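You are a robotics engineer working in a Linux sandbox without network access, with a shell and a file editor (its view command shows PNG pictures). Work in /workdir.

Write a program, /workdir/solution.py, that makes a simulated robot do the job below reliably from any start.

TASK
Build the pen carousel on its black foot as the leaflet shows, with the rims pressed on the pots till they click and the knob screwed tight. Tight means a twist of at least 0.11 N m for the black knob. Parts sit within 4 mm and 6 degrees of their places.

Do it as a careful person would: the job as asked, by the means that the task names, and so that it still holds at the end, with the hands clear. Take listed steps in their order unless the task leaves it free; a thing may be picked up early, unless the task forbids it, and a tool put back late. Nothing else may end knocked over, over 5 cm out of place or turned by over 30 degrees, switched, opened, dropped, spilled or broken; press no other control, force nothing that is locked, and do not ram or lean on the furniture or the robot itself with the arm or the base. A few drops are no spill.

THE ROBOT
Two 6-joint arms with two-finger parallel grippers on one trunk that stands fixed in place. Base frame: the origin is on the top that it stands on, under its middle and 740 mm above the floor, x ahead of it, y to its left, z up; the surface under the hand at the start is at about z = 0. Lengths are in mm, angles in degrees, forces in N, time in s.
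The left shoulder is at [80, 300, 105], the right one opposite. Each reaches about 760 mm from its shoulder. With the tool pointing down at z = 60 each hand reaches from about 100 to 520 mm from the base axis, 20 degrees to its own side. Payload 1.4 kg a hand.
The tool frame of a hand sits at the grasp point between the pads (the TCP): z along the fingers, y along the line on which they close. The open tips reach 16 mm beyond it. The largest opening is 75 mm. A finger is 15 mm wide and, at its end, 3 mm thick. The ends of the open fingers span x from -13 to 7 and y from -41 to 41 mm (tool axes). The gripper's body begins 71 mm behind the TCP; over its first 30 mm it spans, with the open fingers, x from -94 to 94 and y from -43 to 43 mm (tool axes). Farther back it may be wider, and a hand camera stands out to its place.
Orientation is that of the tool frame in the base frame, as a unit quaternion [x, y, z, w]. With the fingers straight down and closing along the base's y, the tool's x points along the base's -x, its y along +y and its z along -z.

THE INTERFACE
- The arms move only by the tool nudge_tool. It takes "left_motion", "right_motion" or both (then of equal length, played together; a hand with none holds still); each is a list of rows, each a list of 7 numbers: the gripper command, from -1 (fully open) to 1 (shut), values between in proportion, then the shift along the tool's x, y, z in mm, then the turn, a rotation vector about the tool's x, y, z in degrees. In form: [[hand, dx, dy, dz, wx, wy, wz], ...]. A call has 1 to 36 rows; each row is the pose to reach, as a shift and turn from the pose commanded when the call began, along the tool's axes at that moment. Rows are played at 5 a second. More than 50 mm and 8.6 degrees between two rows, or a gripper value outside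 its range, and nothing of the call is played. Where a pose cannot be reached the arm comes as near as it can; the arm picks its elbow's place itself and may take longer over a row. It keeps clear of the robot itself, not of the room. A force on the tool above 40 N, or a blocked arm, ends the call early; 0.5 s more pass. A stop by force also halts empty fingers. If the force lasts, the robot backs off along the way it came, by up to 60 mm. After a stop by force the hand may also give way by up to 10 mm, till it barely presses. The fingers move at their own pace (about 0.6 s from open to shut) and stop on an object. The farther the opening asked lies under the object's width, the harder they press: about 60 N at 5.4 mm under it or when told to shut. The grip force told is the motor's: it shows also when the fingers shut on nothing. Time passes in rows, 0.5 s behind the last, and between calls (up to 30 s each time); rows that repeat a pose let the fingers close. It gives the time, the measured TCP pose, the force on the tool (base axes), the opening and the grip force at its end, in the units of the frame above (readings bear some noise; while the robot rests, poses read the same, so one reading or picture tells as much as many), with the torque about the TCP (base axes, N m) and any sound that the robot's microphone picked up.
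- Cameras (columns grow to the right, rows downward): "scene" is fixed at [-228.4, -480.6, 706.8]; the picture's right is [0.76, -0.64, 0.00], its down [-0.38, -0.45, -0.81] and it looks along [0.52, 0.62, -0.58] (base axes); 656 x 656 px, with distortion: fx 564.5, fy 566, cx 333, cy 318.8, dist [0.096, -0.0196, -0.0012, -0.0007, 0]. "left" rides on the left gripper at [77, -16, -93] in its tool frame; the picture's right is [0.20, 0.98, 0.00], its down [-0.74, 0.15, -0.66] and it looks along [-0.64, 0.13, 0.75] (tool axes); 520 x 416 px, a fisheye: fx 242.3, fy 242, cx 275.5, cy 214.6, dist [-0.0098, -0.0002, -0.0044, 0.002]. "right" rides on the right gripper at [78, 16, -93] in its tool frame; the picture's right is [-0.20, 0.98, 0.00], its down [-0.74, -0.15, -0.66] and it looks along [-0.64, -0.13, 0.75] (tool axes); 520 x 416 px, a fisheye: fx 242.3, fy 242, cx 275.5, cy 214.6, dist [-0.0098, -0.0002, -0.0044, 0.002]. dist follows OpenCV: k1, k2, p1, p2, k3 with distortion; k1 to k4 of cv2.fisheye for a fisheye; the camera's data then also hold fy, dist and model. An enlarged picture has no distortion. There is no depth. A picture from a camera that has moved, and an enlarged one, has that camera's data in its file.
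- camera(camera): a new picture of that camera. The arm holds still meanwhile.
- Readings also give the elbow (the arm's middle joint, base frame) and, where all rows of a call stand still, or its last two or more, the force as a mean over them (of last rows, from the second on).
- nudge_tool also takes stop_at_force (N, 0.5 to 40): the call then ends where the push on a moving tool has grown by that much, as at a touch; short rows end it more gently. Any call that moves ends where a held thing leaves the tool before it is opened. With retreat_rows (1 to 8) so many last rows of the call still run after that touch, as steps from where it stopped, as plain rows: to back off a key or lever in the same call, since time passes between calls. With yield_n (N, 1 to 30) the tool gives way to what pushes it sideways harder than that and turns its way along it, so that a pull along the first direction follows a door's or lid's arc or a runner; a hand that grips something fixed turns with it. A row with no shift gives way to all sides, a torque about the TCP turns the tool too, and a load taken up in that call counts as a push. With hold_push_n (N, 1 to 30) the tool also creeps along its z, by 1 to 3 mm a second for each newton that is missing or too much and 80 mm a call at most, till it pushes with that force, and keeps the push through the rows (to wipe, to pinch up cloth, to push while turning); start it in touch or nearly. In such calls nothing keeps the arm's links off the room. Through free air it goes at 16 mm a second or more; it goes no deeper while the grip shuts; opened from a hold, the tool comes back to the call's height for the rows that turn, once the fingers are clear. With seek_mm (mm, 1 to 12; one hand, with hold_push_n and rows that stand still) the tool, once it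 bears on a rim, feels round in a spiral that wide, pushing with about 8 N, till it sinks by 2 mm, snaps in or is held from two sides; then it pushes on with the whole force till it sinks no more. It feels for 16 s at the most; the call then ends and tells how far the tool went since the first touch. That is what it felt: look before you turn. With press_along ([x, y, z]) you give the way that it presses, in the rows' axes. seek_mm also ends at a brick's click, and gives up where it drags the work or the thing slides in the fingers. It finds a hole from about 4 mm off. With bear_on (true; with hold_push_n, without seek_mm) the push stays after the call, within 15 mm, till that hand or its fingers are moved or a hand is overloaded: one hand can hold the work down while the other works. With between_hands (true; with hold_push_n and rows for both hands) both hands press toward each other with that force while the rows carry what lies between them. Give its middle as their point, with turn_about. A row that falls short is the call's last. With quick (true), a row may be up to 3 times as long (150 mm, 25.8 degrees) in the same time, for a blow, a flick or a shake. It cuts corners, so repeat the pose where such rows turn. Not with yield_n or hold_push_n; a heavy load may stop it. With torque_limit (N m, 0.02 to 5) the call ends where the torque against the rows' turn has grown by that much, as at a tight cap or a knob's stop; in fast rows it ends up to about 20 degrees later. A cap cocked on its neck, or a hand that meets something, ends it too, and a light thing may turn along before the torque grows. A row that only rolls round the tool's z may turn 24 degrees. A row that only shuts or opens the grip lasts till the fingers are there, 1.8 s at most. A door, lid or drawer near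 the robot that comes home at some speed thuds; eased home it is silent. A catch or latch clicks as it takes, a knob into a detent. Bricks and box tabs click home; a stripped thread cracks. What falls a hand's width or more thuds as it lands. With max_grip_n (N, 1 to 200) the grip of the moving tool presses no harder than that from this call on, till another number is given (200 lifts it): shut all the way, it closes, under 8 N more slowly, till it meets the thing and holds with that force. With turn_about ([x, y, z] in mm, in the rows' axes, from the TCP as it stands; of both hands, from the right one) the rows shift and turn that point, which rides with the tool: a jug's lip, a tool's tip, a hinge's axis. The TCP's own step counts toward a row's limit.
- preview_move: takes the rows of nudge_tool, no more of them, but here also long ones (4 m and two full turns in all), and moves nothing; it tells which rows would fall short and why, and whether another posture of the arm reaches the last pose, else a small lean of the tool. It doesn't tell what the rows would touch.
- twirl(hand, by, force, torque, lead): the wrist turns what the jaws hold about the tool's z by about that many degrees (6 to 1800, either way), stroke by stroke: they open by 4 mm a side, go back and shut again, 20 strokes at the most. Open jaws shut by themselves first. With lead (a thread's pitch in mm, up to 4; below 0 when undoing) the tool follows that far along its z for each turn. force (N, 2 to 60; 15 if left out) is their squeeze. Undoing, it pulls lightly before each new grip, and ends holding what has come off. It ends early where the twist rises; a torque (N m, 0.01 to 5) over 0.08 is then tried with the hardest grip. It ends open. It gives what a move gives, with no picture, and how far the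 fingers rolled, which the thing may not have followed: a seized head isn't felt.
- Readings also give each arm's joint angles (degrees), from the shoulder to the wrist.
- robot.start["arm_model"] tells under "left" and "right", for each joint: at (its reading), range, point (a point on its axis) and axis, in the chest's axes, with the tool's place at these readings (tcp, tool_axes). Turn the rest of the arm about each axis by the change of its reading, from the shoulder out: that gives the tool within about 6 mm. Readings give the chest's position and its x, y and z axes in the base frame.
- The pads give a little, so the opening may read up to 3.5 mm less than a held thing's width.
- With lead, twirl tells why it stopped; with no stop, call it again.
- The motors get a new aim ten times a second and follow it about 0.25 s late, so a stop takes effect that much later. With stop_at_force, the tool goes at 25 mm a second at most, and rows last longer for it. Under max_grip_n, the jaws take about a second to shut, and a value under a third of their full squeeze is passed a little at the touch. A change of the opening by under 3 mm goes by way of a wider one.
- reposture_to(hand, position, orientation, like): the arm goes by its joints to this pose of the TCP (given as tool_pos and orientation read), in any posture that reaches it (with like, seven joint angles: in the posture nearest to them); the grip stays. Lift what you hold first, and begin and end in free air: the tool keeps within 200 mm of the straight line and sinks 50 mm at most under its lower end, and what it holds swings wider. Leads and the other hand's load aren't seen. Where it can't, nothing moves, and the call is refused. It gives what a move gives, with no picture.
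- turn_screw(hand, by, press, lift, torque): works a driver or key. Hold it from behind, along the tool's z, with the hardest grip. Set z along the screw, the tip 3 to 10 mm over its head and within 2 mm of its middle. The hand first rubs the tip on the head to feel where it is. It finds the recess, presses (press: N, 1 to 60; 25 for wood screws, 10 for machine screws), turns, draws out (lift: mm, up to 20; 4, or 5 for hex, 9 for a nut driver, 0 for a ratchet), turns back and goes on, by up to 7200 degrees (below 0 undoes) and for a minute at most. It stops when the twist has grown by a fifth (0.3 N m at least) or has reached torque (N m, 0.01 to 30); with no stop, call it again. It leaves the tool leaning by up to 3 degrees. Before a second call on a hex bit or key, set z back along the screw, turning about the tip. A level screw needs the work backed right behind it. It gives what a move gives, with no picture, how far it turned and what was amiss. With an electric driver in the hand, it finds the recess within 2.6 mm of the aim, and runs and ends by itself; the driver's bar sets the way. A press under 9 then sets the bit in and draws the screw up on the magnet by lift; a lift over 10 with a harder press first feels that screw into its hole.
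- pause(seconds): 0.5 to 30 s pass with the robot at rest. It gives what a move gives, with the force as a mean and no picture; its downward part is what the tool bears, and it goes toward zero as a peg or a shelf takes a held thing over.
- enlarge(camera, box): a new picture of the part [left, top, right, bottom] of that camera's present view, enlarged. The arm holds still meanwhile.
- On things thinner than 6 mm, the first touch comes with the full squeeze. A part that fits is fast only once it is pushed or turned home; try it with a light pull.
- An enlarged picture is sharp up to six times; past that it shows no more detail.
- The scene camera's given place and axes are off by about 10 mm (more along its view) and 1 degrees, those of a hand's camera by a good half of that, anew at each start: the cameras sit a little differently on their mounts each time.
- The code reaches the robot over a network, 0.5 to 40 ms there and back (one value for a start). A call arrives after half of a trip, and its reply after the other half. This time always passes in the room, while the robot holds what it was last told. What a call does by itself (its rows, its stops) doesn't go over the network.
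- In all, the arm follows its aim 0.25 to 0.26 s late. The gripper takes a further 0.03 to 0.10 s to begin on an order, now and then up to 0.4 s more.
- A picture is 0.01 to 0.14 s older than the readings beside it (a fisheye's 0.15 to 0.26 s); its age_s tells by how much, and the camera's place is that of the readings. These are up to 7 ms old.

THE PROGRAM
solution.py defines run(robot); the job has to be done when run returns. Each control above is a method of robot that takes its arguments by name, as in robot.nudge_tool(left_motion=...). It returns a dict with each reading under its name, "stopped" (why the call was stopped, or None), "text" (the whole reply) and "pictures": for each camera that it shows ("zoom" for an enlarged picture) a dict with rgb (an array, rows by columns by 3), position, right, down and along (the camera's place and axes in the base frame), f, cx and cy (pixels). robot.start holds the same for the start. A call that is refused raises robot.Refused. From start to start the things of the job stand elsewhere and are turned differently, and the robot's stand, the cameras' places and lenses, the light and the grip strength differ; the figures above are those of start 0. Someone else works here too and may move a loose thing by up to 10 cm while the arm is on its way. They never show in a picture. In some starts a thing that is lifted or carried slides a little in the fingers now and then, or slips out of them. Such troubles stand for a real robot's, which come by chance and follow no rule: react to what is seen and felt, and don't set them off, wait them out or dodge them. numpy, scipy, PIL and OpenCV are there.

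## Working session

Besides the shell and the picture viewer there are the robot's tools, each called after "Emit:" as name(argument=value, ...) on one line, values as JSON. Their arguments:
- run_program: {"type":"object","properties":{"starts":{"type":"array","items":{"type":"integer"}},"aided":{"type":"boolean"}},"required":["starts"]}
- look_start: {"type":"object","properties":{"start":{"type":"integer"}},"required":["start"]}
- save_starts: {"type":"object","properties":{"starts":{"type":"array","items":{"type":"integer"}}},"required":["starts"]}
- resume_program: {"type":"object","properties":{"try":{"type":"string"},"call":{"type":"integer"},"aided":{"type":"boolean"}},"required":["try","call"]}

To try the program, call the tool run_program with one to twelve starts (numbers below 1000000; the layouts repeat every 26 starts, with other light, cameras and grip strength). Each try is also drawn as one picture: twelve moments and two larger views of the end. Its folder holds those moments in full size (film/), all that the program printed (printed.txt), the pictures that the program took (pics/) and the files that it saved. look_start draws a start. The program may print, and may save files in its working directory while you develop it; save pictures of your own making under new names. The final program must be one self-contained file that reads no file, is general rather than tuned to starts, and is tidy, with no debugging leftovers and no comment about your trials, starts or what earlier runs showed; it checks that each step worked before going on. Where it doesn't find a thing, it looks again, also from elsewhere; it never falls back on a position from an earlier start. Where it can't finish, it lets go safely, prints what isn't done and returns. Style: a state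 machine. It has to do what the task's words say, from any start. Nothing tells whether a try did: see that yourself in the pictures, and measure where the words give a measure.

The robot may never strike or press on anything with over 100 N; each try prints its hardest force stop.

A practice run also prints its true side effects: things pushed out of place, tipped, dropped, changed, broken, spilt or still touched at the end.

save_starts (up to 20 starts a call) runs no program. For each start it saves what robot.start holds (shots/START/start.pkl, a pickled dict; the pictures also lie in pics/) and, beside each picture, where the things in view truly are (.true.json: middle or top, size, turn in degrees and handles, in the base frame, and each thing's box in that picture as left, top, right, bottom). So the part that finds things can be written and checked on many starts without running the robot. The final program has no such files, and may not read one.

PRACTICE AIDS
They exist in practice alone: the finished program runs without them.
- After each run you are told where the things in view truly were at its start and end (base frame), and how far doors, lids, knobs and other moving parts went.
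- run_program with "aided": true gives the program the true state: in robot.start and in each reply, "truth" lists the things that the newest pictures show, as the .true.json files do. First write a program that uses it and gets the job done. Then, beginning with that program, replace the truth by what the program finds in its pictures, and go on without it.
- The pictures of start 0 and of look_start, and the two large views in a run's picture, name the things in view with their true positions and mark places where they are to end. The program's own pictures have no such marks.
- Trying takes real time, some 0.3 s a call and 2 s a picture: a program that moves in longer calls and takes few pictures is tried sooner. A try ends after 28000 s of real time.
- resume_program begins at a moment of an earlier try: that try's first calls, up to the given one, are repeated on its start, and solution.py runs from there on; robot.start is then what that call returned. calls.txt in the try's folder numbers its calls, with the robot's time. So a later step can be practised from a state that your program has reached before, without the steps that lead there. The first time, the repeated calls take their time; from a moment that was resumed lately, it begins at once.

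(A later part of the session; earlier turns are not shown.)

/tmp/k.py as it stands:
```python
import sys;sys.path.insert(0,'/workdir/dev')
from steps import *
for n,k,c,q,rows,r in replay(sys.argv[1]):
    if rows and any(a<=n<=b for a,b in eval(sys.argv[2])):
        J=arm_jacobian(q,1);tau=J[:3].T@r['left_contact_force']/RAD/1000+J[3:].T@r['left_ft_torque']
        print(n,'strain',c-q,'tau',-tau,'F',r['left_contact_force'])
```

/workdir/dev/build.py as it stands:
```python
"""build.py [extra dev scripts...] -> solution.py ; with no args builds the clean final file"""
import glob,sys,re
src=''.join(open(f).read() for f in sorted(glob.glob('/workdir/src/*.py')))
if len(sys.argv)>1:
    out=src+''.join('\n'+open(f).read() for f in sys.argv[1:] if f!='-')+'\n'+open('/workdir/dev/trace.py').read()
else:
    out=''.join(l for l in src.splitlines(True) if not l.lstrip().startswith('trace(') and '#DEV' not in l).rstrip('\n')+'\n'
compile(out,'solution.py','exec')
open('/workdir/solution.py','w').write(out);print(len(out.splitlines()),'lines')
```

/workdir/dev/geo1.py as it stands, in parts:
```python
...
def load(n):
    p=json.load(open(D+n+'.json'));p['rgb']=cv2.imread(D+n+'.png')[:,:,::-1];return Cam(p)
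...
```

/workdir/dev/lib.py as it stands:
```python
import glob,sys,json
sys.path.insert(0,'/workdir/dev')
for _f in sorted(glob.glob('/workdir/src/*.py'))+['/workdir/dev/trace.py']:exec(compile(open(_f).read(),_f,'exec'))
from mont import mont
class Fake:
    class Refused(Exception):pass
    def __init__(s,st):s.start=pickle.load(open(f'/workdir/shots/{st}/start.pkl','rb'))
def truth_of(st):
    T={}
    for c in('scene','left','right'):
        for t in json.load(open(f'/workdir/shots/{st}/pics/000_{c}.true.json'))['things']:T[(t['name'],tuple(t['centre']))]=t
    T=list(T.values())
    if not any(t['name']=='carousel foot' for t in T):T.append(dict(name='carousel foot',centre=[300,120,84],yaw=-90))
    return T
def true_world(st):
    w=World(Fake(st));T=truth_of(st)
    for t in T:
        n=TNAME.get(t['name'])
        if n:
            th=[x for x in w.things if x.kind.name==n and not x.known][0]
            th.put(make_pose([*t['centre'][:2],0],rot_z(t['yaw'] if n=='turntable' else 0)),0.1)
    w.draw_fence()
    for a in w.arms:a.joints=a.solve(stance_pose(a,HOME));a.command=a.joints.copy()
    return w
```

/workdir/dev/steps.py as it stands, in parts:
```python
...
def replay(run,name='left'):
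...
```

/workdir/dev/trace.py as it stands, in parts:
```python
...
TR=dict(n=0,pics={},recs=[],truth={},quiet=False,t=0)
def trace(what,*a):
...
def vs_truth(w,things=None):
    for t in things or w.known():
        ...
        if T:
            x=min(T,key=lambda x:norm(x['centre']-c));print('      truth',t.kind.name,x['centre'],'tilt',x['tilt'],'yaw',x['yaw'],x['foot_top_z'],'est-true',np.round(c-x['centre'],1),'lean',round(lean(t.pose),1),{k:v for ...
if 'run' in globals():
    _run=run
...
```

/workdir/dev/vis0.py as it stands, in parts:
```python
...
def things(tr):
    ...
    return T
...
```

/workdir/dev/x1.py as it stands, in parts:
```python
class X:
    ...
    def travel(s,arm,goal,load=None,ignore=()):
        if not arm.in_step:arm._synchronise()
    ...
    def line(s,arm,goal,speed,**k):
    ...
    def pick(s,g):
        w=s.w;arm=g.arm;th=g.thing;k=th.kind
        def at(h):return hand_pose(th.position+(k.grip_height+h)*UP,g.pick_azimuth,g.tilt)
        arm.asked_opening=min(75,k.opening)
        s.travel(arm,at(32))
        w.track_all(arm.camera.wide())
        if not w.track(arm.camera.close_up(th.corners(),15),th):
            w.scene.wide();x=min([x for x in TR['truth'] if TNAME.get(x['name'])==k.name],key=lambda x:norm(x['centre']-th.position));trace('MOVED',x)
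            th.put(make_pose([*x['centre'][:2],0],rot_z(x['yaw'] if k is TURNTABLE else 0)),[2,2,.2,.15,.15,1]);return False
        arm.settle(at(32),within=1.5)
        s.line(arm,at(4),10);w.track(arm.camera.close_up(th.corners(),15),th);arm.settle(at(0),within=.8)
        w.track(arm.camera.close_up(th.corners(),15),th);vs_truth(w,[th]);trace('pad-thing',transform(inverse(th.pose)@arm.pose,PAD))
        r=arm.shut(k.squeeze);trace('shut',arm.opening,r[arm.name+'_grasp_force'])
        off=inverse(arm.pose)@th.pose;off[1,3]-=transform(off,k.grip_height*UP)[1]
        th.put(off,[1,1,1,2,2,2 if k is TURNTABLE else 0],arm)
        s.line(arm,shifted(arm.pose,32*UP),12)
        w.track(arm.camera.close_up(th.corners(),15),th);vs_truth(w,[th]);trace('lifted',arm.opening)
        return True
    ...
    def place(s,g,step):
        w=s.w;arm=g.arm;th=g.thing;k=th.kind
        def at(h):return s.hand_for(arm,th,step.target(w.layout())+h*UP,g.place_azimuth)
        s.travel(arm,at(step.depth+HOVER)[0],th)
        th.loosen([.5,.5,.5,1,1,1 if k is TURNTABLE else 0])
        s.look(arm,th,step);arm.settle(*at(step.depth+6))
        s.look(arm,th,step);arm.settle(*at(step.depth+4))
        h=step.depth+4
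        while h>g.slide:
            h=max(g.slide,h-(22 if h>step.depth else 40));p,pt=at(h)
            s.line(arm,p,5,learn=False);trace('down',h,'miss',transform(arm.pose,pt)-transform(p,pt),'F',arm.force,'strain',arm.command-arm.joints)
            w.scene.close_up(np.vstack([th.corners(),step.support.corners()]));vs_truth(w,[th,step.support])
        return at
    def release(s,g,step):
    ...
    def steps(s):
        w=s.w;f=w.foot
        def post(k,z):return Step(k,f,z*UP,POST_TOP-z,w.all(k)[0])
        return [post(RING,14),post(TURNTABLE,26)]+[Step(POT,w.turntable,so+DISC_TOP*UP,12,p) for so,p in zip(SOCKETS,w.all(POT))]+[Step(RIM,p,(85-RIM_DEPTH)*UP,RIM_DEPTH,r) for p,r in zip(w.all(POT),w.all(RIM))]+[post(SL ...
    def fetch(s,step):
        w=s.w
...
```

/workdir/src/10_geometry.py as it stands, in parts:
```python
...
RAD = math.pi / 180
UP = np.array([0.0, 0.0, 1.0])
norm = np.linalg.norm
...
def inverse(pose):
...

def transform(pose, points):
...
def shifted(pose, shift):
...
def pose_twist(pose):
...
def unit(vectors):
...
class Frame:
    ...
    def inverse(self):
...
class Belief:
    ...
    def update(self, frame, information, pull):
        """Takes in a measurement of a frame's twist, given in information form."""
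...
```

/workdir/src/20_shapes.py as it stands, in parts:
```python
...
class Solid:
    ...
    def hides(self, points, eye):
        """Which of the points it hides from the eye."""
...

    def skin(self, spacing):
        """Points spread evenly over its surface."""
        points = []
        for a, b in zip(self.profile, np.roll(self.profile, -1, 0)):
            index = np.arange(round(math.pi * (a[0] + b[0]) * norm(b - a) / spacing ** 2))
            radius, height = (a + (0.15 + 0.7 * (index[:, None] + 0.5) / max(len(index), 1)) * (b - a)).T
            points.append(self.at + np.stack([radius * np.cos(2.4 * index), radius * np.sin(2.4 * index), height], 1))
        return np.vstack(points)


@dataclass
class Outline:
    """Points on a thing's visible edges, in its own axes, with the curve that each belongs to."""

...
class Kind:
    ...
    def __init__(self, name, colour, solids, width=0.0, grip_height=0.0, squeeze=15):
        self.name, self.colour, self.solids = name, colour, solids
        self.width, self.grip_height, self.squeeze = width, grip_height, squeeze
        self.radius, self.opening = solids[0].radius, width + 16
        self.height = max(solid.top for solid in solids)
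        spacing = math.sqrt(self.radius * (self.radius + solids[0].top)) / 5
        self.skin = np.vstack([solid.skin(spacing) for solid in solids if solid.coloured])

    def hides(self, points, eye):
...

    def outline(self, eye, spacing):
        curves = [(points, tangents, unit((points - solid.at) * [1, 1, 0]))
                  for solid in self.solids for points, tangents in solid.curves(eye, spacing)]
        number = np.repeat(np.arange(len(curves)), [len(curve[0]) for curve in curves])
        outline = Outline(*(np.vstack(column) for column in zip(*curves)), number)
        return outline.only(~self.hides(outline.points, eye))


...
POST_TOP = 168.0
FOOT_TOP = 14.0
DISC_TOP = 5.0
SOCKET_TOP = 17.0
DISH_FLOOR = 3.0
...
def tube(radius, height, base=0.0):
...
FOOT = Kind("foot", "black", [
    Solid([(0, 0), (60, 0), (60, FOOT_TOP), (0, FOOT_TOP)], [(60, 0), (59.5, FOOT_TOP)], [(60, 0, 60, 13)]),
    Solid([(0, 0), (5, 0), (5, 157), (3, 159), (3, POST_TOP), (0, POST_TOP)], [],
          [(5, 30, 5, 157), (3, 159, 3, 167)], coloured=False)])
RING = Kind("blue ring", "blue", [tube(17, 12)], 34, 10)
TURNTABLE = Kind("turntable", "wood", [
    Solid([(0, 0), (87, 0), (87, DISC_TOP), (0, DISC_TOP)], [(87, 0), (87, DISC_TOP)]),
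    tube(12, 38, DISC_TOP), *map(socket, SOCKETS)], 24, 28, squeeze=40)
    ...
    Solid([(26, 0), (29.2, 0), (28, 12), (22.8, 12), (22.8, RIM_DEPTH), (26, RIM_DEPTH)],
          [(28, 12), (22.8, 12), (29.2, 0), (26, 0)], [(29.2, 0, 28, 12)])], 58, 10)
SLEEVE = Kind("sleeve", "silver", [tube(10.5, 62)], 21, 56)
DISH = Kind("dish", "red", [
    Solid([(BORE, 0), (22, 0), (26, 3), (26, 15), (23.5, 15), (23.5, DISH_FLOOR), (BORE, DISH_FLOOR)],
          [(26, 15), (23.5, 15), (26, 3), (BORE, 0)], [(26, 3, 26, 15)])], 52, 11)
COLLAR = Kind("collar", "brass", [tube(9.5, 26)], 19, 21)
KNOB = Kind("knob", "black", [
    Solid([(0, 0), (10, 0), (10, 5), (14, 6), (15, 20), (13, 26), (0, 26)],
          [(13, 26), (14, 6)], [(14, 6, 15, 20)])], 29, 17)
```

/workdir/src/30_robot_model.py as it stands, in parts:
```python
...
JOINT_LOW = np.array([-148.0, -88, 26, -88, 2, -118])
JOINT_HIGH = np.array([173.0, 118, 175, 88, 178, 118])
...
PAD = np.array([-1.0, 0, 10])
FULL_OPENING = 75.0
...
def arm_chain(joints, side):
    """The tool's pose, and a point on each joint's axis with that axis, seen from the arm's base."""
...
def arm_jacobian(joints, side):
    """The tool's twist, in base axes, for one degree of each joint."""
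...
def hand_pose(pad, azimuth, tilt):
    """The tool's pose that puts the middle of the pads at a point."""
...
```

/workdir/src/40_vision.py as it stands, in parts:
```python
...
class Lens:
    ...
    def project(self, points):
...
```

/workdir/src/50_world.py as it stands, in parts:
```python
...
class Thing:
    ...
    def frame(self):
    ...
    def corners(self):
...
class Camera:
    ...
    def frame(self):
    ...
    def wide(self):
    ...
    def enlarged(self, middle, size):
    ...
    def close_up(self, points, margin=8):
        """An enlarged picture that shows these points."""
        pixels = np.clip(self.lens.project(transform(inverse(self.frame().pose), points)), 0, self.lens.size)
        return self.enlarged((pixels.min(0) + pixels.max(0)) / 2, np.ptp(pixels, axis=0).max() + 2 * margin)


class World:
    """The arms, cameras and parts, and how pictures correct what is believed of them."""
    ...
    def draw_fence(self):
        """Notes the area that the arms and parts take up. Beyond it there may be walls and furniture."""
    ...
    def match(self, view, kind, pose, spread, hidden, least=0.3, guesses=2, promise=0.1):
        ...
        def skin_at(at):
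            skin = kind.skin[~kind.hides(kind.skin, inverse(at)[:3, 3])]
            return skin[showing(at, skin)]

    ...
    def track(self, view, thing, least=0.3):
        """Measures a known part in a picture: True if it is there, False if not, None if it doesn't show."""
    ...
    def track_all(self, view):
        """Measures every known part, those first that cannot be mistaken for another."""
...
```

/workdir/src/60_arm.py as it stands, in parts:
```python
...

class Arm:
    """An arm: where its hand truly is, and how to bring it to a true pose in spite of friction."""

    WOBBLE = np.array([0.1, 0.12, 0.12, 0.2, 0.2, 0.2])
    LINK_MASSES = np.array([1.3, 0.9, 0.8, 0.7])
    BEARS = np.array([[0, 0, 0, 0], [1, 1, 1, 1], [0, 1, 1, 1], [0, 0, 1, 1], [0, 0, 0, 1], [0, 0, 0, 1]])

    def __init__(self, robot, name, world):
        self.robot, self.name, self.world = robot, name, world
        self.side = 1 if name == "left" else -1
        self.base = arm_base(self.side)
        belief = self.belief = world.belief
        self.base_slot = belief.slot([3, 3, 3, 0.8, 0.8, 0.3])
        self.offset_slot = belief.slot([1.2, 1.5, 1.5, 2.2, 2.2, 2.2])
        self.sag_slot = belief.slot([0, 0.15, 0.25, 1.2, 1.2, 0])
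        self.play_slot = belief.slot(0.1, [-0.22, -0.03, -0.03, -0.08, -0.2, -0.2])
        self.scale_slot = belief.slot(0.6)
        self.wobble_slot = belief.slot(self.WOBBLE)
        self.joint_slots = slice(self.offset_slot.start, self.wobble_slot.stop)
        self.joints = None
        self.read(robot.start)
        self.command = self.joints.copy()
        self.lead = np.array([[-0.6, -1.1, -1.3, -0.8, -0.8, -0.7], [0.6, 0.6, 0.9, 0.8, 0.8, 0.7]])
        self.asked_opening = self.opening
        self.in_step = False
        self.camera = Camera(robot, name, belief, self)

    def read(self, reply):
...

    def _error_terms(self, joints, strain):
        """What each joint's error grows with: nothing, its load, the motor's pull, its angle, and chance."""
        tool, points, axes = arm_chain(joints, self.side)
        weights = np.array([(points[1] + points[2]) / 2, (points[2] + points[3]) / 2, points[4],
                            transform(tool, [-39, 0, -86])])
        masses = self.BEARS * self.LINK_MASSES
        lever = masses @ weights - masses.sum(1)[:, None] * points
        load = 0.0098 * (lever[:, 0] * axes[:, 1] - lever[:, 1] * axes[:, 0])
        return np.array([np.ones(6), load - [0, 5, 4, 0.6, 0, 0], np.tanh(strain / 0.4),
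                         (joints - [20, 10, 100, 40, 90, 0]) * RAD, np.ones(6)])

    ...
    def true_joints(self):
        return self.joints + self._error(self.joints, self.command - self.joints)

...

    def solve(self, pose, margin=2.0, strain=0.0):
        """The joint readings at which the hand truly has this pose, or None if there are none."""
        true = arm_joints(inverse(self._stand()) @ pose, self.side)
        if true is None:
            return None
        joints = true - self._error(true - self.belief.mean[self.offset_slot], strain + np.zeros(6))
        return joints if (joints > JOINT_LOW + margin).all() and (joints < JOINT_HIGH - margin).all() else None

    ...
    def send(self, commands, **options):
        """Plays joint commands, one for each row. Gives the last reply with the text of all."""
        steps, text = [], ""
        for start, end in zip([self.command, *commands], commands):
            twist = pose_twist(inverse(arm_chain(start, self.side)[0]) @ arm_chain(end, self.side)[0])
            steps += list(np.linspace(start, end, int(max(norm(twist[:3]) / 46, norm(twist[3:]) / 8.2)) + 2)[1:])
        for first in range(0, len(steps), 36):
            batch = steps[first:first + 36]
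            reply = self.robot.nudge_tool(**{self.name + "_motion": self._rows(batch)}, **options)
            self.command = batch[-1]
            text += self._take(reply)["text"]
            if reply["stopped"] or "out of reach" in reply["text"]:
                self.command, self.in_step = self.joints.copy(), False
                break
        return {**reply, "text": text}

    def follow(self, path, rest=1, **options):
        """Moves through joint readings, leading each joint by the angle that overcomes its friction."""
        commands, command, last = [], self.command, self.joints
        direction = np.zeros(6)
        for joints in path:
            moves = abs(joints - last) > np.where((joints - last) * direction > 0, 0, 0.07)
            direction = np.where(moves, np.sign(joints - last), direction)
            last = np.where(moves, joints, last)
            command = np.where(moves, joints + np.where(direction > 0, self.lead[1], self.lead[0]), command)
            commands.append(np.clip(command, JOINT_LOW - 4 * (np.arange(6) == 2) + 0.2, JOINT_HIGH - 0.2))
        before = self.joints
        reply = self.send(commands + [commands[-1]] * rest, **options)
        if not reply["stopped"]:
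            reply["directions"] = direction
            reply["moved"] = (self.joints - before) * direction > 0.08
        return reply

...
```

```bash
cd /workdir && python3 - <<'E'
p='/workdir/src/60_arm.py';s=open(p).read()
a=s.index('    def follow(self')
s=s[:a]+'''    def _commands(self, path):
        """The commands that take the joints through these readings, leading each by its friction."""
        commands, command, last = [], self.command, self.joints
        self.direction = np.zeros(6)
        for joints in path:
            moves = abs(joints - last) > np.where((joints - last) * self.direction > 0, 0, 0.09)
            self.direction = np.where(moves, np.sign(joints - last), self.direction)
            self.slack = np.clip(self.slack + moves * (joints - last) / 0.22, -1, 1)
            last = np.where(moves, joints, last)
            command = np.where(moves, joints + np.where(self.direction > 0, self.lead[1], self.lead[0]), command)
            commands.append(command)
        return commands

    def follow(self, path, free=True, rest=2, **options):
        """Moves through joint readings, then eases the motors so that friction holds the joints still.

        In free air a joint that has moved trails its command by just its friction, which is learnt from that.
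        """
        before, commands = self.joints, self._commands(path)
        eased = path[-1] + self.lead.mean(0)
        reply = self.send(commands + [commands[-1]] * rest + [eased], **options)
        if free and not reply["stopped"]:
            for joint in np.flatnonzero(self.direction * (np.ptp([before, *path], axis=0) > 0.5)):
                trail = commands[-1][joint] - self.joints[joint]
                self.lead[int(self.direction[joint] > 0), joint] = np.clip(trail, -3.5, 3.5)
        return reply

    def joint_path(self, poses, speed):
        """Joint readings, one for each row, that take the hand along true poses at `speed` mm a row."""
        way, last, slack = [self.joints], self.solve(self.pose, -9), self.slack
        for pose in poses:
            joints = self.solve(pose, 0.5)
            if joints is None:
                raise Setback(f"the {self.name} arm cannot reach so far")
            slack = np.where(abs(joints - last) > 0.09, np.sign(joints - last), slack)
            last = np.where((joints - last) * slack > 0, joints, last)
            way.append(joints - self.belief.mean[self.play_slot] * slack)
        way = np.array(way)
        hands = [arm_chain(joints, self.side)[0] for joints in way]
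        twists = np.array([pose_twist(inverse(a) @ b) for a, b in zip(hands, hands[1:])])
        lengths = np.max([norm(twists[:, :3], axis=1), 5 * norm(twists[:, 3:], axis=1),
                          3.5 * abs(np.diff(way, axis=0)).max(1)], 0)
        marks = np.r_[0, np.cumsum(lengths + 1e-6)]
        count = math.ceil(marks[-1] / speed) + 2
        pace = np.minimum(np.minimum(np.arange(1, count + 1) / 2, (np.arange(count, 0, -1) - 0.6) / 2.8), 1)
        stops = np.cumsum(pace) / pace.sum() * marks[-1]
        return np.stack([np.interp(stops, marks, column) for column in way.T], 1)

    def glide(self, poses, speed, **options):
        return self.follow(self.joint_path(poses, speed), **options)

    def miss(self, pose, point=PAD):
        """From where a point of the hand (tool axes) is to where this pose would put it."""
        return transform(pose, point) - transform(self.pose, point)

    def settle(self, pose, point=PAD, within=0.5, tries=4):
        """Brings a point of the hand exactly to its place: each try runs up to it from just above."""
        downward = np.linalg.solve(arm_jacobian(self.joints, self.side), [0, 0, -1, 0, 0, 0])
        sign = np.where(downward > 0, 1.0, -1.0)
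        goal = self.solve(pose, 0.5, sign)
        for _ in range(tries):
            turn = norm(pose_twist(inverse(self.pose) @ pose)[3:])
            trace("settle", _, self.miss(pose, point), round(turn, 1))
            if goal is None or (norm(self.miss(pose, point) * [1, 1, 0.6]) < within and turn < 0.5 + within):
                break
            self.follow([goal - run_up * sign for run_up in (0.9, 0.9, 0.55, 0.25, 0.08, 0)])
        trace("settled", self.miss(pose, point))
        return norm(self.miss(pose, point)[:2])

    def set_opening(self, opening):
        self.asked_opening = min(opening, FULL_OPENING)
        return self.send([self.command] * 3)

    def shut(self, squeeze):
        self.asked_opening = 0.0
        return self.send([self.command] * 5, max_grip_n=squeeze)


'''
s=s.replace("self.command - self.joints)","self.slack)").replace("np.tanh(strain / 0.4),","slack,").replace("joints, strain)","joints, slack)").replace("strain=0.0","slack=0.0").replace("strain + np.zeros","slack + np.zeros")
s=s.replace("        self.in_step = False\n        self.camera","        self.in_step = False\n        self.direction, self.slack = np.zeros(6), np.zeros(6)\n        self.camera")
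s=s.replace('''        steps, text = [], ""
''','''        commands = np.clip(commands, JOINT_LOW - [0, 0, 6, 0, 0, 0], JOINT_HIGH)
        steps, text = [], ""
''')
s=s.replace('''class Arm:''','''class Setback(Exception):
    """Something did not go as planned."""


class Arm:''',1)
open(p,'w').write(s)

p='/workdir/src/20_shapes.py';s=open(p).read()
a=s.index('    def skin(self');b=s.index('\n\n@dataclass')
s=s[:a]+'''    def skin(self, spacing):
        """Points spread evenly over its surface, each followed by its normal."""
        rows = []
        for a, b in zip(self.profile, np.roll(self.profile, -1, 0)):
            index = np.arange(round(math.pi * (a[0] + b[0]) * norm(b - a) / spacing ** 2))[:, None]
            corner, along = a + (0.15 + 0.7 * (index + 0.5) / max(len(index), 1)) * (b - a), unit(b - a)
            out = np.hstack([np.cos(2.4 * index), np.sin(2.4 * index), 0 * index])
            rows.append(np.hstack([self.at + corner[:, :1] * out + corner[:, 1:] * UP, along[1] * out - along[0] * UP]))
        return np.vstack(rows)
'''+s[b:]
s=s.replace("self.skin = np.vstack([solid.skin(spacing) for solid in solids if solid.coloured])","self.skin, self.normals = np.hsplit(np.vstack([solid.skin(spacing) for solid in solids if solid.coloured]), 2)")
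s=s.replace('''    def outline(self, eye''','''    def facing(self, eye):
        """The points of its surface that face the eye squarely enough to show their colour."""
        points = self.skin[(unit(eye - self.skin) * self.normals).sum(1) > 0.5]
        return points[~self.hides(points, eye)]

    def outline(self, eye''')
s=s.replace("FOOT_TOP = 14.0","FOOT_TOP = 16.0").replace("DISC_TOP = 5.0","DISC_TOP = 6.0").replace("SOCKET_TOP = 17.0","SOCKET_TOP = 18.0").replace("(59.5, FOOT_TOP)]","(59.5, FOOT_TOP - 1)]")
s=s.replace("[tube(17, 12)], 34, 10)","[tube(17, 12)], 34, 12)").replace("])], 58, 10)","])], 58, 12)").replace("])], 52, 11)","])], 52, 13)")
open(p,'w').write(s)
p='/workdir/src/50_world.py';s=open(p).read()
s=s.replace("skin = kind.skin[~kind.hides(kind.skin, inverse(at)[:3, 3])]","skin = kind.facing(inverse(at)[:3, 3])")
s=s.replace('''        """An enlarged picture that shows these points."""
        pixels = np.clip(self.lens.project(transform(inverse(self.frame().pose), points)), 0, self.lens.size)
        return self.enlarged((pixels.min(0) + pixels.max(0)) / 2, np.ptp(pixels, axis=0).max() + 2 * margin)''','''        """An enlarged picture that shows these points, and at least 90 mm of the scene."""
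        points = transform(inverse(self.frame().pose), points)
        pixels = np.clip(self.lens.project(points), 0, self.lens.size)
        least = 90 * self.lens.focal[0] / norm(points.mean(0))
        return self.enlarged((pixels.min(0) + pixels.max(0)) / 2, max(np.ptp(pixels, axis=0).max() + 2 * margin, least))''')
open(p,'w').write(s)
p='/workdir/dev/x1.py';s=open(p).read()
s=s.replace("learn=False","free=False")
open(p,'w').write(s)
E
cat > dev/x3.py <<'E'
def run(robot):
    x=X(robot);w=x.w;arm=w.arms[0]
    arm.asked_opening=20
    x.travel(arm,hand_pose(np.array([255,250,45.]),165,30));w.track_all(arm.camera.wide())
    for i in range(3):arm.settle(hand_pose(np.array([255+i,250-i,34.]),165,30),within=.05,tries=4);w.track(arm.camera.wide(),w.foot)
    x.line(arm,hand_pose(np.array([257,248,24.]),165,30),3,free=False)
    c=arm.command.copy();J=arm_jacobian(arm.joints,1);tau=J[2]/RAD/1000;trace('PRESS')
    for F in(3,6,9,12,15,9,3,0):arm.send([c-F*tau/np.array([2,2,2,.5,.5,.5])]*3)
    x.line(arm,shifted(arm.pose,60*UP),20)
    arm.asked_opening=50
    x.travel(arm,hand_pose(w.foot.position+200*UP,165,30));x.line(arm,hand_pose(w.foot.position+110*UP,165,30),15);w.track_all(arm.camera.wide());arm.settle(hand_pose(w.foot.position+110*UP,165,30))
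    arm.shut(60);c=arm.command.copy();trace('POST')
    for j,amp in((5,4),(4,4),(3,3),(0,1.5)):
        for a in(1,2,3,0,-1,-2,0):arm.send([c+np.eye(6)[j]*a*amp]*3)
        w.scene.wide();vs_truth(w,[w.foot])
E
python3 dev/build.py dev/x1.py dev/x3.py
```

```text
1559 lines
```

Emit:
run_program(starts=[0], aided=true)

```text
start 0: the program ran to its end; ended at 26 s after 20 calls; force stops 0; side effects: none; picture: runs/008_start0/film.png
truly, at the start (base frame, mm): blue bearing ring middle [442.0, 318.0, 6.0], turned -170.0 degrees; wooden turntable middle [310.0, 420.0, 19.0], turned -90.0 degrees; long silver sleeve middle [439.0, 423.0, 31.0], turned -17.0 degrees; red clip dish middle [123.0, 133.0, 8.0], turned 106.0 degrees; brass collar middle [462.0, 267.0, 13.0], turned -63.0 degrees; small pen pot middle [235.0, -54.0, 43.0], turned -7.0 degrees; small pen pot middle [314.0, 85.0, 43.0], turned -82.0 degrees; small pen pot middle [416.0, 164.0, 43.0], turned -150.0 degrees; black knob middle [184.0, 291.0, 13.0], turned -152.0 degrees; black pot rim middle [143.0, 21.0, 6.0], turned -146.0 degrees; black pot rim middle [351.0, -3.0, 6.0], turned 98.0 degrees; black pot rim middle [455.0, 6.0, 6.0], turned 81.0 degrees; yellow foam core middle [365.0, -190.0, 7.0], turned -90.0 degrees; carousel foot middle [300.0, 220.0, 84.0], turned -90.0 degrees; white sole plate middle [445.0, -190.0, 9.0], turned -90.0 degrees; eraser shell middle [285.0, -190.0, 10.0], turned -90.0 degrees
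truly, at the end (base frame, mm): blue bearing ring middle [442.0, 318.0, 6.0], turned -170.0 degrees; wooden turntable middle [310.0, 420.0, 19.0], turned -90.0 degrees; long silver sleeve middle [439.0, 423.0, 31.0], turned -17.0 degrees; red clip dish middle [123.0, 133.0, 8.0], turned 106.0 degrees; brass collar middle [462.0, 267.0, 13.0], turned -63.0 degrees; small pen pot middle [235.0, -54.0, 43.0], turned -7.0 degrees; small pen pot middle [314.0, 85.0, 43.0], turned -82.0 degrees; small pen pot middle [416.0, 164.0, 43.0], turned -150.0 degrees; black knob middle [184.0, 291.0, 13.0], turned -152.0 degrees; black pot rim middle [143.0, 21.0, 6.0], turned -146.0 degrees; black pot rim middle [351.0, -3.0, 6.0], turned 98.0 degrees; black pot rim middle [455.0, 6.0, 6.0], turned 81.0 degrees; round magnet middle [210.0, -230.0, 6.0], turned 90.0 degrees; round magnet middle [210.0, -175.0, 6.0], turned 90.0 degrees; eraser shell middle [285.0, -190.0, 10.0], turned -90.0 degrees; round magnet middle [210.0, -120.0, 6.0], turned 90.0 degrees
               ^^^^
TypeError: 'NoneType' object is not iterable
real 25 cpu 3 calls 20 t 26.4
```

```bash
cd /workdir && grep -v '^      \[' runs/008_start0/trace.txt | cut -c1-150 | tail -n +9;  python3 /tmp/k.py 008_start0 "[(38,200)]" | sed 's/  */ /g'
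```

```text
  #20 t=26 travel left [-14.38 201.31  45.    -0.62  30.    -0.  ] None
Traceback (most recent call last):
  File "solution.py", line 1554, in run
    try:_run(spy)
        ~~~~^^^^^
  File "solution.py", line 1492, in run
    x.travel(arm,hand_pose(np.array([255,250,45.]),165,30));w.track_all(arm.camera.wide())
    ~~~~~~~~^^^^^^^^^^^^^^^^^^^^^^^^^^^^^^^^^^^^^^^^^^^^^^^
  File "solution.py", line 1425, in travel
    for leg in legs:arm.glide(leg,35)
               ^^^^
TypeError: 'NoneType' object is not iterable
real 25 cpu 3 calls 20 t 26.4
```

```bash
cd /workdir && sed -i 's/\[255,250,45.\]),165,30/[350,310,45.]),180,30/; s/\[255+i,250-i,34.\]),165,30/[350+i,310-i,18.]),180,30/; s/\[257,248,24.\]),165,30/[352,308,8.]),180,30/' dev/x3.py && python3 dev/build.py dev/x1.py dev/x3.py
```

```text
1559 lines
```

Emit:
run_program(starts=[0], aided=true)

```text
start 0: the program ran to its end; ended at 123 s after 88 calls; force stops 0; side effects: carousel foot is still touched; picture: runs/009_start0/film.png
truly, at the start (base frame, mm): blue bearing ring middle [442.0, 318.0, 6.0], turned -170.0 degrees; wooden turntable middle [310.0, 420.0, 19.0], turned -90.0 degrees; long silver sleeve middle [439.0, 423.0, 31.0], turned -17.0 degrees; red clip dish middle [123.0, 133.0, 8.0], turned 106.0 degrees; brass collar middle [462.0, 267.0, 13.0], turned -63.0 degrees; small pen pot middle [235.0, -54.0, 43.0], turned -7.0 degrees; small pen pot middle [314.0, 85.0, 43.0], turned -82.0 degrees; small pen pot middle [416.0, 164.0, 43.0], turned -150.0 degrees; black knob middle [184.0, 291.0, 13.0], turned -152.0 degrees; black pot rim middle [143.0, 21.0, 6.0], turned -146.0 degrees; black pot rim middle [351.0, -3.0, 6.0], turned 98.0 degrees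; black pot rim middle [455.0, 6.0, 6.0], turned 81.0 degrees; yellow foam core middle [365.0, -190.0, 7.0], turned -90.0 degrees; carousel foot middle [300.0, 220.0, 84.0], turned -90.0 degrees; white sole plate middle [445.0, -190.0, 9.0], turned -90.0 degrees; eraser shell middle [285.0, -190.0, 10.0], turned -90.0 degrees
truly, at the end (base frame, mm): blue bearing ring middle [442.0, 318.0, 6.0], turned -170.0 degrees; wooden turntable middle [310.0, 420.0, 19.0], turned -90.0 degrees; long silver sleeve middle [439.0, 423.0, 31.0], turned -17.0 degrees; red clip dish middle [123.0, 133.0, 8.0], turned 106.0 degrees; brass collar middle [462.0, 267.0, 13.0], turned -63.0 degrees; small pen pot middle [235.0, -54.0, 43.0], turned -7.0 degrees; small pen pot middle [314.0, 85.0, 43.0], turned -82.0 degrees; small pen pot middle [416.0, 164.0, 43.0], turned -150.0 degrees; black knob middle [184.0, 291.0, 13.0], turned -152.0 degrees; black pot rim middle [143.0, 21.0, 6.0], turned -146.0 degrees; black pot rim middle [351.0, -3.0, 6.0], turned 98.0 degrees; black pot rim middle [455.0, 6.0, 6.0], turned 81.0 degrees; carousel foot middle [301.0, 219.0, 84.0], turned -93.0 degrees; round magnet middle [210.0, -230.0, 6.0], turned 90.0 degrees; round magnet middle [210.0, -175.0, 6.0], turned 90.0 degrees; eraser shell middle [285.0, -190.0, 10.0], turned -90.0 degrees
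      truth foot [302.0, 218.0, 84.0] tilt 0 yaw -93.0 [0.0, 168.0] est-true [-1.5  2.7  0.2] lean 0.2 
      truth foot [301.0, 219.0, 84.0] tilt 0 yaw -93.0 [0.0, 169.0] est-true [-0.5  1.7  0.2] lean 0.2 
real 115 cpu 4 calls 88 t 122.6
```

```bash
cd /workdir && grep -v '^      \[' runs/009_start0/trace.txt | cut -c1-150 | tail -n +9| sed 's/  */ /g';  python3 /tmp/k.py 009_start0 "[(38,200)]" | sed 's/  */ /g'
```

```text
 #20 t=27 travel left [ 1.97 290.17 45. -1.97 30. -0. ] [25]
 settle 0 [ 3.2 1.58 -25.49] 0.5
 settle 1 [0.53 1.78 0.75] 0.4
 settle 2 [ 0.58 -1.14 0.06] 0.1
 settle 3 [-0.59 -0.68 0.87] 0.1
 #26 t=39 settled [-1.55 1.73 -1.17]
 settle 0 [-1.13 1.18 -1.66] 0.4
 settle 1 [ 2.71 -0.95 1.31] 0.4
 settle 2 [-1.52 -0.13 -1.67] 0.3
 settle 3 [0.48 0.51 0.9 ] 0.1
 #31 t=49 settled [0.21 0.1 0.47]
 settle 0 [ 1.36 -1.08 0.94] 0.3
 settle 1 [ 0.13 -0.25 -0.93] 0.2
 settle 2 [-0.5 -0.27 0.03] 0.2
 settle 3 [-0.39 0.25 -0.11] 0.3
 #36 t=58 settled [0.24 0.09 0.76]
 #38 t=61 PRESS
 #47 t=72 travel left [-18.28 252.98 200.19 3.28 30. -0. ] [14, 10]
 settle 0 [ 0.73 -0.22 -2.07] 0.6
 settle 1 [-0.21 -0.88 0.65] 0.1
 settle 2 [ 0.24 0.55 -0.08] 0.2
 settle 3 [-0.34 -0.95 0.33] 0.2
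 #55 t=89 settled [ 0.22 -0.46 0.16]
 #56 t=90 POST
 truth foot [302.0, 218.0, 84.0] tilt 0 yaw -93.0 [0.0, 168.0] est-true [-1.5 2.7 0.2] lean 0.2 
 truth foot [302.0, 218.0, 84.0] tilt 0 yaw -93.0 [0.0, 168.0] est-true [-1.5 2.7 0.2] lean 0.2 
 truth foot [302.0, 218.0, 84.0] tilt 0 yaw -93.0 [0.0, 168.0] est-true [-1.5 2.7 0.2] lean 0.2 
 truth foot [301.0, 219.0, 84.0] tilt 0 yaw -93.0 [0.0, 169.0] est-true [-0.5 1.7 0.2] lean 0.2 
real 115 cpu 4 calls 88 t 122.6
38 strain [-0.34 0.48 -0.37 -0.2 -0.47 -0.34] tau [-0.08 0.41 -0.22 -0.42 0.03 -0.02] F [-2.6, -0.4, 2.3]
39 strain [-0.11 0.87 0.14 0.11 -0.36 -0.34] tau [-0.19 0.37 0.07 -0.19 0.06 -0.03] F [-1.3, -0.8, 1.9]
40 strain [-0.08 1.28 0.53 0.57 -0.34 -0.35] tau [-0.02 1.05 0.96 0.08 -0.02 0.02] F [-0.8, -0.1, 4.4]
41 strain [-0.02 1.67 0.95 0.99 -0.28 -0.26] tau [-0.07 1.78 1.72 0.26 0.03 -0. ] F [-0.9, -0.3, 7.1]
42 strain [-0.02 2.02 1.39 1.39 -0.24 -0.27] tau [-0.11 2.53 2.41 0.41 0.05 -0.04] F [-1.4, -0.6, 9.8]
43 strain [-0.17 2.4 1.81 1.82 -0.28 -0.28] tau [-0.15 2.92 2.81 0.43 0.04 -0.05] F [-1.5, -0.8, 11.6]
44 strain [-0.06 1.61 0.96 0.98 -0.26 -0.27] tau [ 0.24 2.31 1.75 -0.03 -0.18 0. ] F [-3.1, 0.5, 9.7]
45 strain [-0.03 0.87 0.13 0.1 -0.35 -0.25] tau [-0.1 1.19 0.87 -0.03 0.02 -0.05] F [-1.7, -0.6, 5.0]
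46 strain [-0.11 0.48 -0.29 -0.32 -0.39 -0.24] tau [-0.29 0.21 -0.22 -0.3 0.17 -0.05] F [-1.7, -1.1, 1.3]
47 strain [-0.09 -0.23 -0.33 0.17 -0.41 -0.3 ] tau [-0.19 -0.09 -0.32 -0.22 0.1 -0.06] F [-0.8, -0.8, -0.2]
48 strain [-0.19 0.22 -0.48 0.35 -0.2 0.01] tau [ 0.08 -0.23 -0.27 -0.03 -0.08 0.03] F [0.2, 0.4, -0.9]
49 strain [-0.13 -0.01 -0.39 0.21 0.27 0.01] tau [ 0.08 -0.4 -0.16 0.21 -0.03 0.03] F [1.4, 0.0, -1.1]
50 strain [-0.18 -0.03 -0.08 -0.19 -0.03 -0.28] tau [-0.12 -0.07 -0.01 0.06 0.06 0.01] F [0.2, -0.5, -0.3]
52 strain [ 0.14 -0.02 -0.36 0.12 0.14 0.12] tau [ 0.04 -0.12 -0.17 -0.05 -0.01 -0.02] F [0.0, 0.1, -0.5]
53 strain [ 0. 0.01 -0.29 0.05 0.24 0.01] tau [-0.02 0.07 0.04 -0.06 0.03 -0.01] F [-0.3, 0.0, 0.4]
54 strain [ 0.2 -0.19 -0.19 -0.05 0.13 0.1 ] tau [-0.05 -0.05 -0.16 -0.08 0.03 -0.01] F [-0.4, -0.1, -0.3]
55 strain [ 0.14 -0. -0.33 0.02 0.11 0.25] tau [ 0.19 -0.04 -0.14 -0.06 -0.14 0.09] F [0.0, 1.0, -0.3]
56 strain [ 0.19 -0.01 -0.33 0.03 0.24 0.24] tau [ 0.03 -0.01 0.06 0.13 -0.01 0. ] F [0.4, 0.0, -0.3]
57 strain [ 0.02 -0.01 -0.33 0.13 -0.38 2.65] tau [-0.28 -0.18 0.39 0.4 -0.18 0.29] F [2.1, -1.2, -0.1]
58 strain [ 0.11 -0.03 -0.38 0.39 -1.67 3.34] tau [-0.03 -0.19 0.51 0.54 -0.4 0.4 ] F [3.0, -0.2, -0.2]
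59 strain [ 0.11 -0.12 -0.38 0.59 -3.07 4.34] tau [ 0.31 -0.3 0.28 0.5 -0.81 0.62] F [3.3, 1.4, -0.9]
60 strain [ 0.12 -0.12 -0.34 0.53 -0.48 -1.35] tau [-0. 0.05 0.94 0.75 0.1 -0.15] F [3.1, -1.4, 0.7]
61 strain [-0.09 -0.12 -0.36 0.6 0.33 -3.36] tau [ 0.15 -0.23 0.02 0.22 0.03 -0.39] F [1.0, -1.2, -0.8]
62 strain [-0.08 -0.21 -0.34 0.91 1.62 -3.86] tau [-0.16 -0.29 -0.04 0.16 0.55 -0.49] F [0.8, -1.9, -0.8]
63 strain [ 0.01 -0.2 -0.34 0.7 0.92 1.94] tau [-0.1 -0.02 0.1 0.09 0.07 0.27] F [0.7, 0.6, 0.0]
65 strain [ 0.01 -0.22 -0.35 0.72 4.43 1.34] tau [-0.63 0.02 0.01 -0.04 0.49 0.17] F [-0.5, -1.1, 0.2]
66 strain [-0.06 -0.21 -0.36 0.8 7.71 0.55] tau [-0.9 0.16 0.41 0.2 0.79 0.07] F [0.0, -2.3, 0.8]
67 strain [-0.48 -0.13 -0.39 0.8 10.52 -0.65] tau [-1.32 -0.19 -0.25 -0.1 1.36 -0.15] F [-1.2, -3.6, -0.6]
68 strain [-0.47 -0.19 -0.3 0.54 -0.69 -0.75] tau [-0.21 0.17 0. -0.04 0.17 -0.09] F [-1.0, -0.7, 0.2]
69 strain [-0.1 -0.21 -0.27 0.48 -3.87 -0.46] tau [ 0.08 0.07 -0.01 0.04 -0.38 -0.11] F [-0.5, -0.8, -0.2]
70 strain [ 0.06 -0.21 -0.28 0.39 -7.11 0.05] tau [ 0.59 -0.01 0.1 0.05 -0.88 -0.02] F [0.6, 0.6, 0.2]
71 strain [ 0.09 -0.22 -0.33 0.54 0.44 0.04] tau [-0.27 -0.1 0.16 0.28 -0.06 0.06] F [0.8, -1.5, -0.5]
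73 strain [ 0.13 -0.23 -0.29 3.39 0.31 0.15] tau [-0.42 0.39 0.96 0.9 0.1 0.02] F [1.6, -2.3, 0.2]
74 strain [ 0.07 -0.23 -0.26 6.12 0.26 0.24] tau [-0.11 0.37 1.44 1.42 -0.12 0.08] F [4.0, -1.8, 0.0]
75 strain [-0.06 -0.23 -0.28 8.8 0.21 0.25] tau [-0.1 0.33 1.23 1.29 -0.09 0.16] F [3.6, -1.2, -0.3]
76 strain [-0.09 -0.25 -0.24 0.45 0.33 0.14] tau [-0.06 0.05 0.2 0.17 -0. 0.04] F [0.5, -0.3, 0.1]
77 strain [-0.11 -0.24 -0.24 -2.46 0.34 0.04] tau [-0.21 -0.14 -0.68 -0.5 0.01 0.02] F [-2.1, -0.2, -0.7]
78 strain [-0.06 -0.24 -0.28 -5.3 0.41 -0.05] tau [-0.24 0.27 -0.27 -0.66 0.06 -0.01] F [-3.0, -0.1, 1.6]
79 strain [ 0.13 -0.19 -0.33 0.51 0.42 0.15] tau [-0.23 -0.28 0.16 0.3 -0.01 0.02] F [1.6, -1.6, -0.6]
81 strain [ 1.09 -0.19 -0.3 0.44 0.04 0.04] tau [ 0.83 -0.07 0.11 0.08 -0.18 -0.03] F [1.7, 3.0, 0.1]
82 strain [ 1.3 -0.03 -0.27 0.41 -1.06 -0.06] tau [ 1.04 0.17 0.14 -0.19 -0.34 0.02] F [0.8, 4.2, 1.3]
83 strain [ 1.35 0.09 -0.16 0.39 -2.3 -0.05] tau [ 1.28 0.23 0.72 0.41 -0.6 0.08] F [3.2, 4.2, 1.2]
84 strain [-0.47 -0.23 -0.25 0.32 -0.49 -0.55] tau [ 0.23 -0.57 -0.73 0.3 0.07 -0.1 ] F [1.1, 0.5, -4.1]
85 strain [-1.2 -0.24 -0.2 0.29 0.23 -0.36] tau [-0.93 0.5 0.5 0.1 0.2 0.02] F [-1.7, -3.5, 1.6]
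86 strain [-1.7 -0.11 -0.13 0.33 1.14 -0.26] tau [-1.55 0.56 0.55 -0.16 0.67 -0.09] F [-2.8, -5.6, 2.8]
87 strain [-0.02 -0.24 -0.17 0.22 0.34 -0.06] tau [-0.26 -0.5 -0.81 -0. -0.08 0.14] F [-0.3, -0.8, -3.2]
```

```bash
cd /workdir && cat > /tmp/k2.py <<'E'
import sys;sys.path.insert(0,'/workdir/dev')
from steps import *
pq=0
for n,k,c,q,rows,r in replay(sys.argv[1]):
    if rows and any(a<=n<=b for a,b in eval(sys.argv[2])):
        print(n,len(rows),'back',rows[0]-pq,'trail',rows[-2]-q,round(r['t'],1))
    pq=q
E
python3 /tmp/k2.py 009_start0 "[(21,38),(50,55)]" | sed 's/  */ /g'; python3 - <<'E'
import pickle,numpy as np
np.set_printoptions(precision=2,suppress=True,linewidth=220)
L=pickle.load(open('/workdir/runs/005_start6/log.pkl','rb'))
pc=pq=0;k=0
for r in L[1:]:
    if r.get('tag') not in('pose',) and 'qc' in r and r['hand']=='left' and 'pic' not in r:
        q=np.delete(r['left_joint angles'],2);k+=1
        if k<26:print(r.get('tag'),r['qc']-pc,q-pq,r['qc']-q)
        pc,pq=r['qc'],q
E
```

```text
21 12 back [ 1.42 -0.09 5.01 -4.69 -1.32 -1.7 ] trail [ 0.23 0.79 1.09 -1.32 -0.89 -0.73] 29.8
23 9 back [ 0.58 3.32 3.59 -7.06 0.82 1.11] trail [-0.8 1. 0.65 -0.88 -0.95 -0.76] 32.3
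24 9 back [ 0.77 -1.36 -2.66 2.4 0.82 0.91] trail [-0.57 1.02 0.64 -1.01 -0.91 -0.6 ] 34.7
25 9 back [ 1.36 -1.54 -2.22 1.82 0.93 1.11] trail [-0.43 0.77 0.64 -0.76 -0.87 -0.53] 37.0
26 9 back [ 1.28 -1.82 -2.22 2.2 0.92 1.01] trail [-0.78 0.68 0.93 -0.79 -0.93 -0.66] 39.3
28 9 back [ 0.94 -1.4 -2.04 1.91 0.95 0.97] trail [-0.56 0.84 0.61 -1.03 -0.87 -0.53] 41.7
29 9 back [ 1.35 -1.4 -2.53 1.72 0.94 1.07] trail [-0.53 0.9 0.88 -1.06 -0.82 -0.41] 44.0
30 9 back [ 1.16 -1.51 -1.94 1.91 0.93 1.07] trail [-0.64 0.9 0.65 -0.84 -0.84 -0.39] 46.3
31 9 back [ 1.02 -1.56 -2.44 2.18 0.86 0.96] trail [-0.64 0.77 0.7 -0.91 -0.87 -0.66] 48.7
33 9 back [ 1.37 -1.5 -2.43 1.93 0.91 0.88] trail [-0.62 1. 0.69 -1. -0.93 -0.73] 51.0
34 9 back [ 1.15 -1.33 -2.23 1.86 0.81 0.88] trail [-0.56 0.74 0.97 -1.2 -0.92 -0.69] 53.4
35 9 back [ 1.18 -1.83 -1.93 1.75 0.9 0.99] trail [-0.62 0.79 0.89 -0.99 -0.9 -0.55] 55.9
36 9 back [ 1.08 -1.51 -2.3 2.16 0.9 1.09] trail [-0.6 0.87 0.57 -0.61 -0.86 -0.61] 58.2
38 9 back [-0.17 1.02 0.72 -0.89 -0.42 -0.31] trail [-0.34 1.25 0.57 -1.03 -0.44 -0.31] 60.6
50 11 back [-0.13 -1.29 2.67 -2.28 0.27 0.01] trail [ 0.26 -0.77 0.9 -1.05 0.75 0.27] 79.2
52 9 back [-1.41 -1.6 -1.79 1.31 -1.76 -2.03] trail [ 0.58 0.75 0.79 -0.95 0.95 0.67] 81.8
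53 9 back [-1.2 -1.69 -2.4 2.1 -1.56 -1.33] trail [ 0.59 0.77 0.79 -0.97 1.14 0.65] 84.1
54 9 back [-1.49 -1.65 -2.28 1.97 -1.57 -1.53] trail [ 0.8 0.58 0.9 -1.08 1.13 0.73] 86.5
55 9 back [-1.29 -1.86 -2.18 1.89 -1.77 -1.43] trail [ 0.84 0.67 0.81 -1.07 1.11 0.92] 88.8
```

```bash
cd /workdir && python3 - <<'E'
p='/workdir/src/60_arm.py';s=open(p).read()
a=s.index('            for joint in np.flatnonzero(self.direction');b=s.index('        return reply\n\n    def joint_path')
s=s[:a]+'''            short = np.clip(path[-1] - self.joints, -1, 1) * (np.ptp([before, *path], axis=0) > 0.3)
            self.lead += short * (0.25 + 0.15 * self.direction * [[-1], [1]])
'''+s[b:]
a=s.index('    def settle(');b=s.index('    def set_opening')
s=s[:a]+'''    def settle(self, pose, point=PAD, within=0.7, tries=4):
        """Brings a point of the hand to its place, the last bit with the wrist alone. Gives the level miss."""
        for _ in range(tries):
            miss, turn = self.miss(pose, point), norm(pose_twist(inverse(self.pose) @ pose)[3:])
            trace("settle", _, miss, round(turn, 1))
            if norm(miss) > 3.5 or abs(miss[2]) > 0.8 + within or turn > 1 + within:
                self.glide([pose], 8)
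            elif norm(miss[:2]) > within:
                step = np.zeros(6)
                step[3:5] = np.linalg.lstsq(self._slope(point)[:2, 3:5], miss[:2], rcond=0.2)[0]
                self.follow([self.joints + share * step for share in (0.6, 0.9)])
            else:
                break
        trace("settled", self.miss(pose, point))
        return norm(self.miss(pose, point)[:2])

    def _slope(self, point):
        """How a point of the hand moves with each joint, in mm for a degree."""
        slope = arm_jacobian(self.true_joints(), self.side)
        return slope[:3] + np.cross(slope[3:].T, self.pose[:3, :3] @ point).T * RAD

    def strain_for(self, force, point=PAD):
        """How far the commands must lead the soft joints for a point of the hand to push with a force."""
        return force @ self._slope(point) / RAD / 1000 / self.STIFFNESS

'''+s[b:]
s=s.replace("    LINK_MASSES","    STIFFNESS = np.array([1.4, 1.4, 1.4, 0.17, 0.17, 0.17])\n    LINK_MASSES",1)
open(p,'w').write(s)
p='/workdir/dev/trace.py';s=open(p).read()
s=s.replace("if 'run' in globals():","""def save_world(w,extra=None):
    idx=lambda c:None if c is None else ('a',w.arms.index(c)) if c in w.arms else ('t',w.things.index(c))
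    cams=[w.scene]+[a.camera for a in w.arms]
    pickle.dump(dict(mean=w.belief.mean,cov=w.belief.cov,posts=w.posts,extra=extra,
        arms=[{k:v for k,v in vars(a).items() if isinstance(v,(np.ndarray,float,int,bool))} for a in w.arms],
        cams=[(c.mount,c.cast) for c in cams],things=[(t.offset,idx(t.carrier),t.built_in) for t in w.things]),open(f"ck{TR['n']}.pkl",'wb'));trace('CHECKPOINT')
def load_world(robot,path):
    D=pickle.load(open(path,'rb'));TR['n']=int(path.split('ck')[-1][:-4]);w=World(robot);w.belief.mean,w.belief.cov,w.posts=D['mean'],D['cov'],D['posts']
    for a,d in zip(w.arms,D['arms']):vars(a).update(d)
    for c,d in zip([w.scene]+[a.camera for a in w.arms],D['cams']):c.mount,c.cast=d
    for t,(o,c,b) in zip(w.things,D['things']):t.offset,t.built_in=o,b;t.carrier=c and (w.arms if c[0]=='a' else w.things)[c[1]]
    w.draw_fence();return w,D['extra']
if 'run' in globals():""")
open(p,'w').write(s)
p='/workdir/dev/x1.py';s=open(p).read()
s=s.replace("post(RING,14),post(TURNTABLE,26)","post(RING,16),post(TURNTABLE,28)").replace("post(SLEEVE,64),post(DISH,126),post(COLLAR,129),post(KNOB,155)","post(SLEEVE,66),post(DISH,128),post(COLLAR,131),post(KNOB,157)")
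s=s.replace("s.line(arm,at(4),10)","s.line(arm,at(1),8,free=False)").replace("within=.8","within=1")
open(p,'w').write(s)
E
cat > dev/x2.py <<'E'
def run(robot):
    x=X(robot);w=x.w;S=x.steps()
    for step in S[:5]:
        g=x.fetch(step);x.place(g,step);x.release(g,step)
    save_world(w)
    step=S[5];g=x.fetch(step);at=x.place(g,step);arm=g.arm;th=g.thing;p,pt=at(0);c=arm.command.copy();S1=arm.strain_for(-UP,pt)
    for F in(3,6,9,12,16,20,25,0):
        arm.send(list(np.linspace(arm.command,c+F*S1,4)[1:])+[c+F*S1]*2);trace('press',F,arm.miss(p,pt),arm.force,arm.opening)
        w.track(w.scene.close_up(np.vstack([th.corners(),step.support.corners()])),th);vs_truth(w,[th,step.support,w.turntable])
    x.release(g,step);save_world(w)
E
python3 dev/build.py dev/x1.py dev/x2.py
```

```text
1577 lines
```

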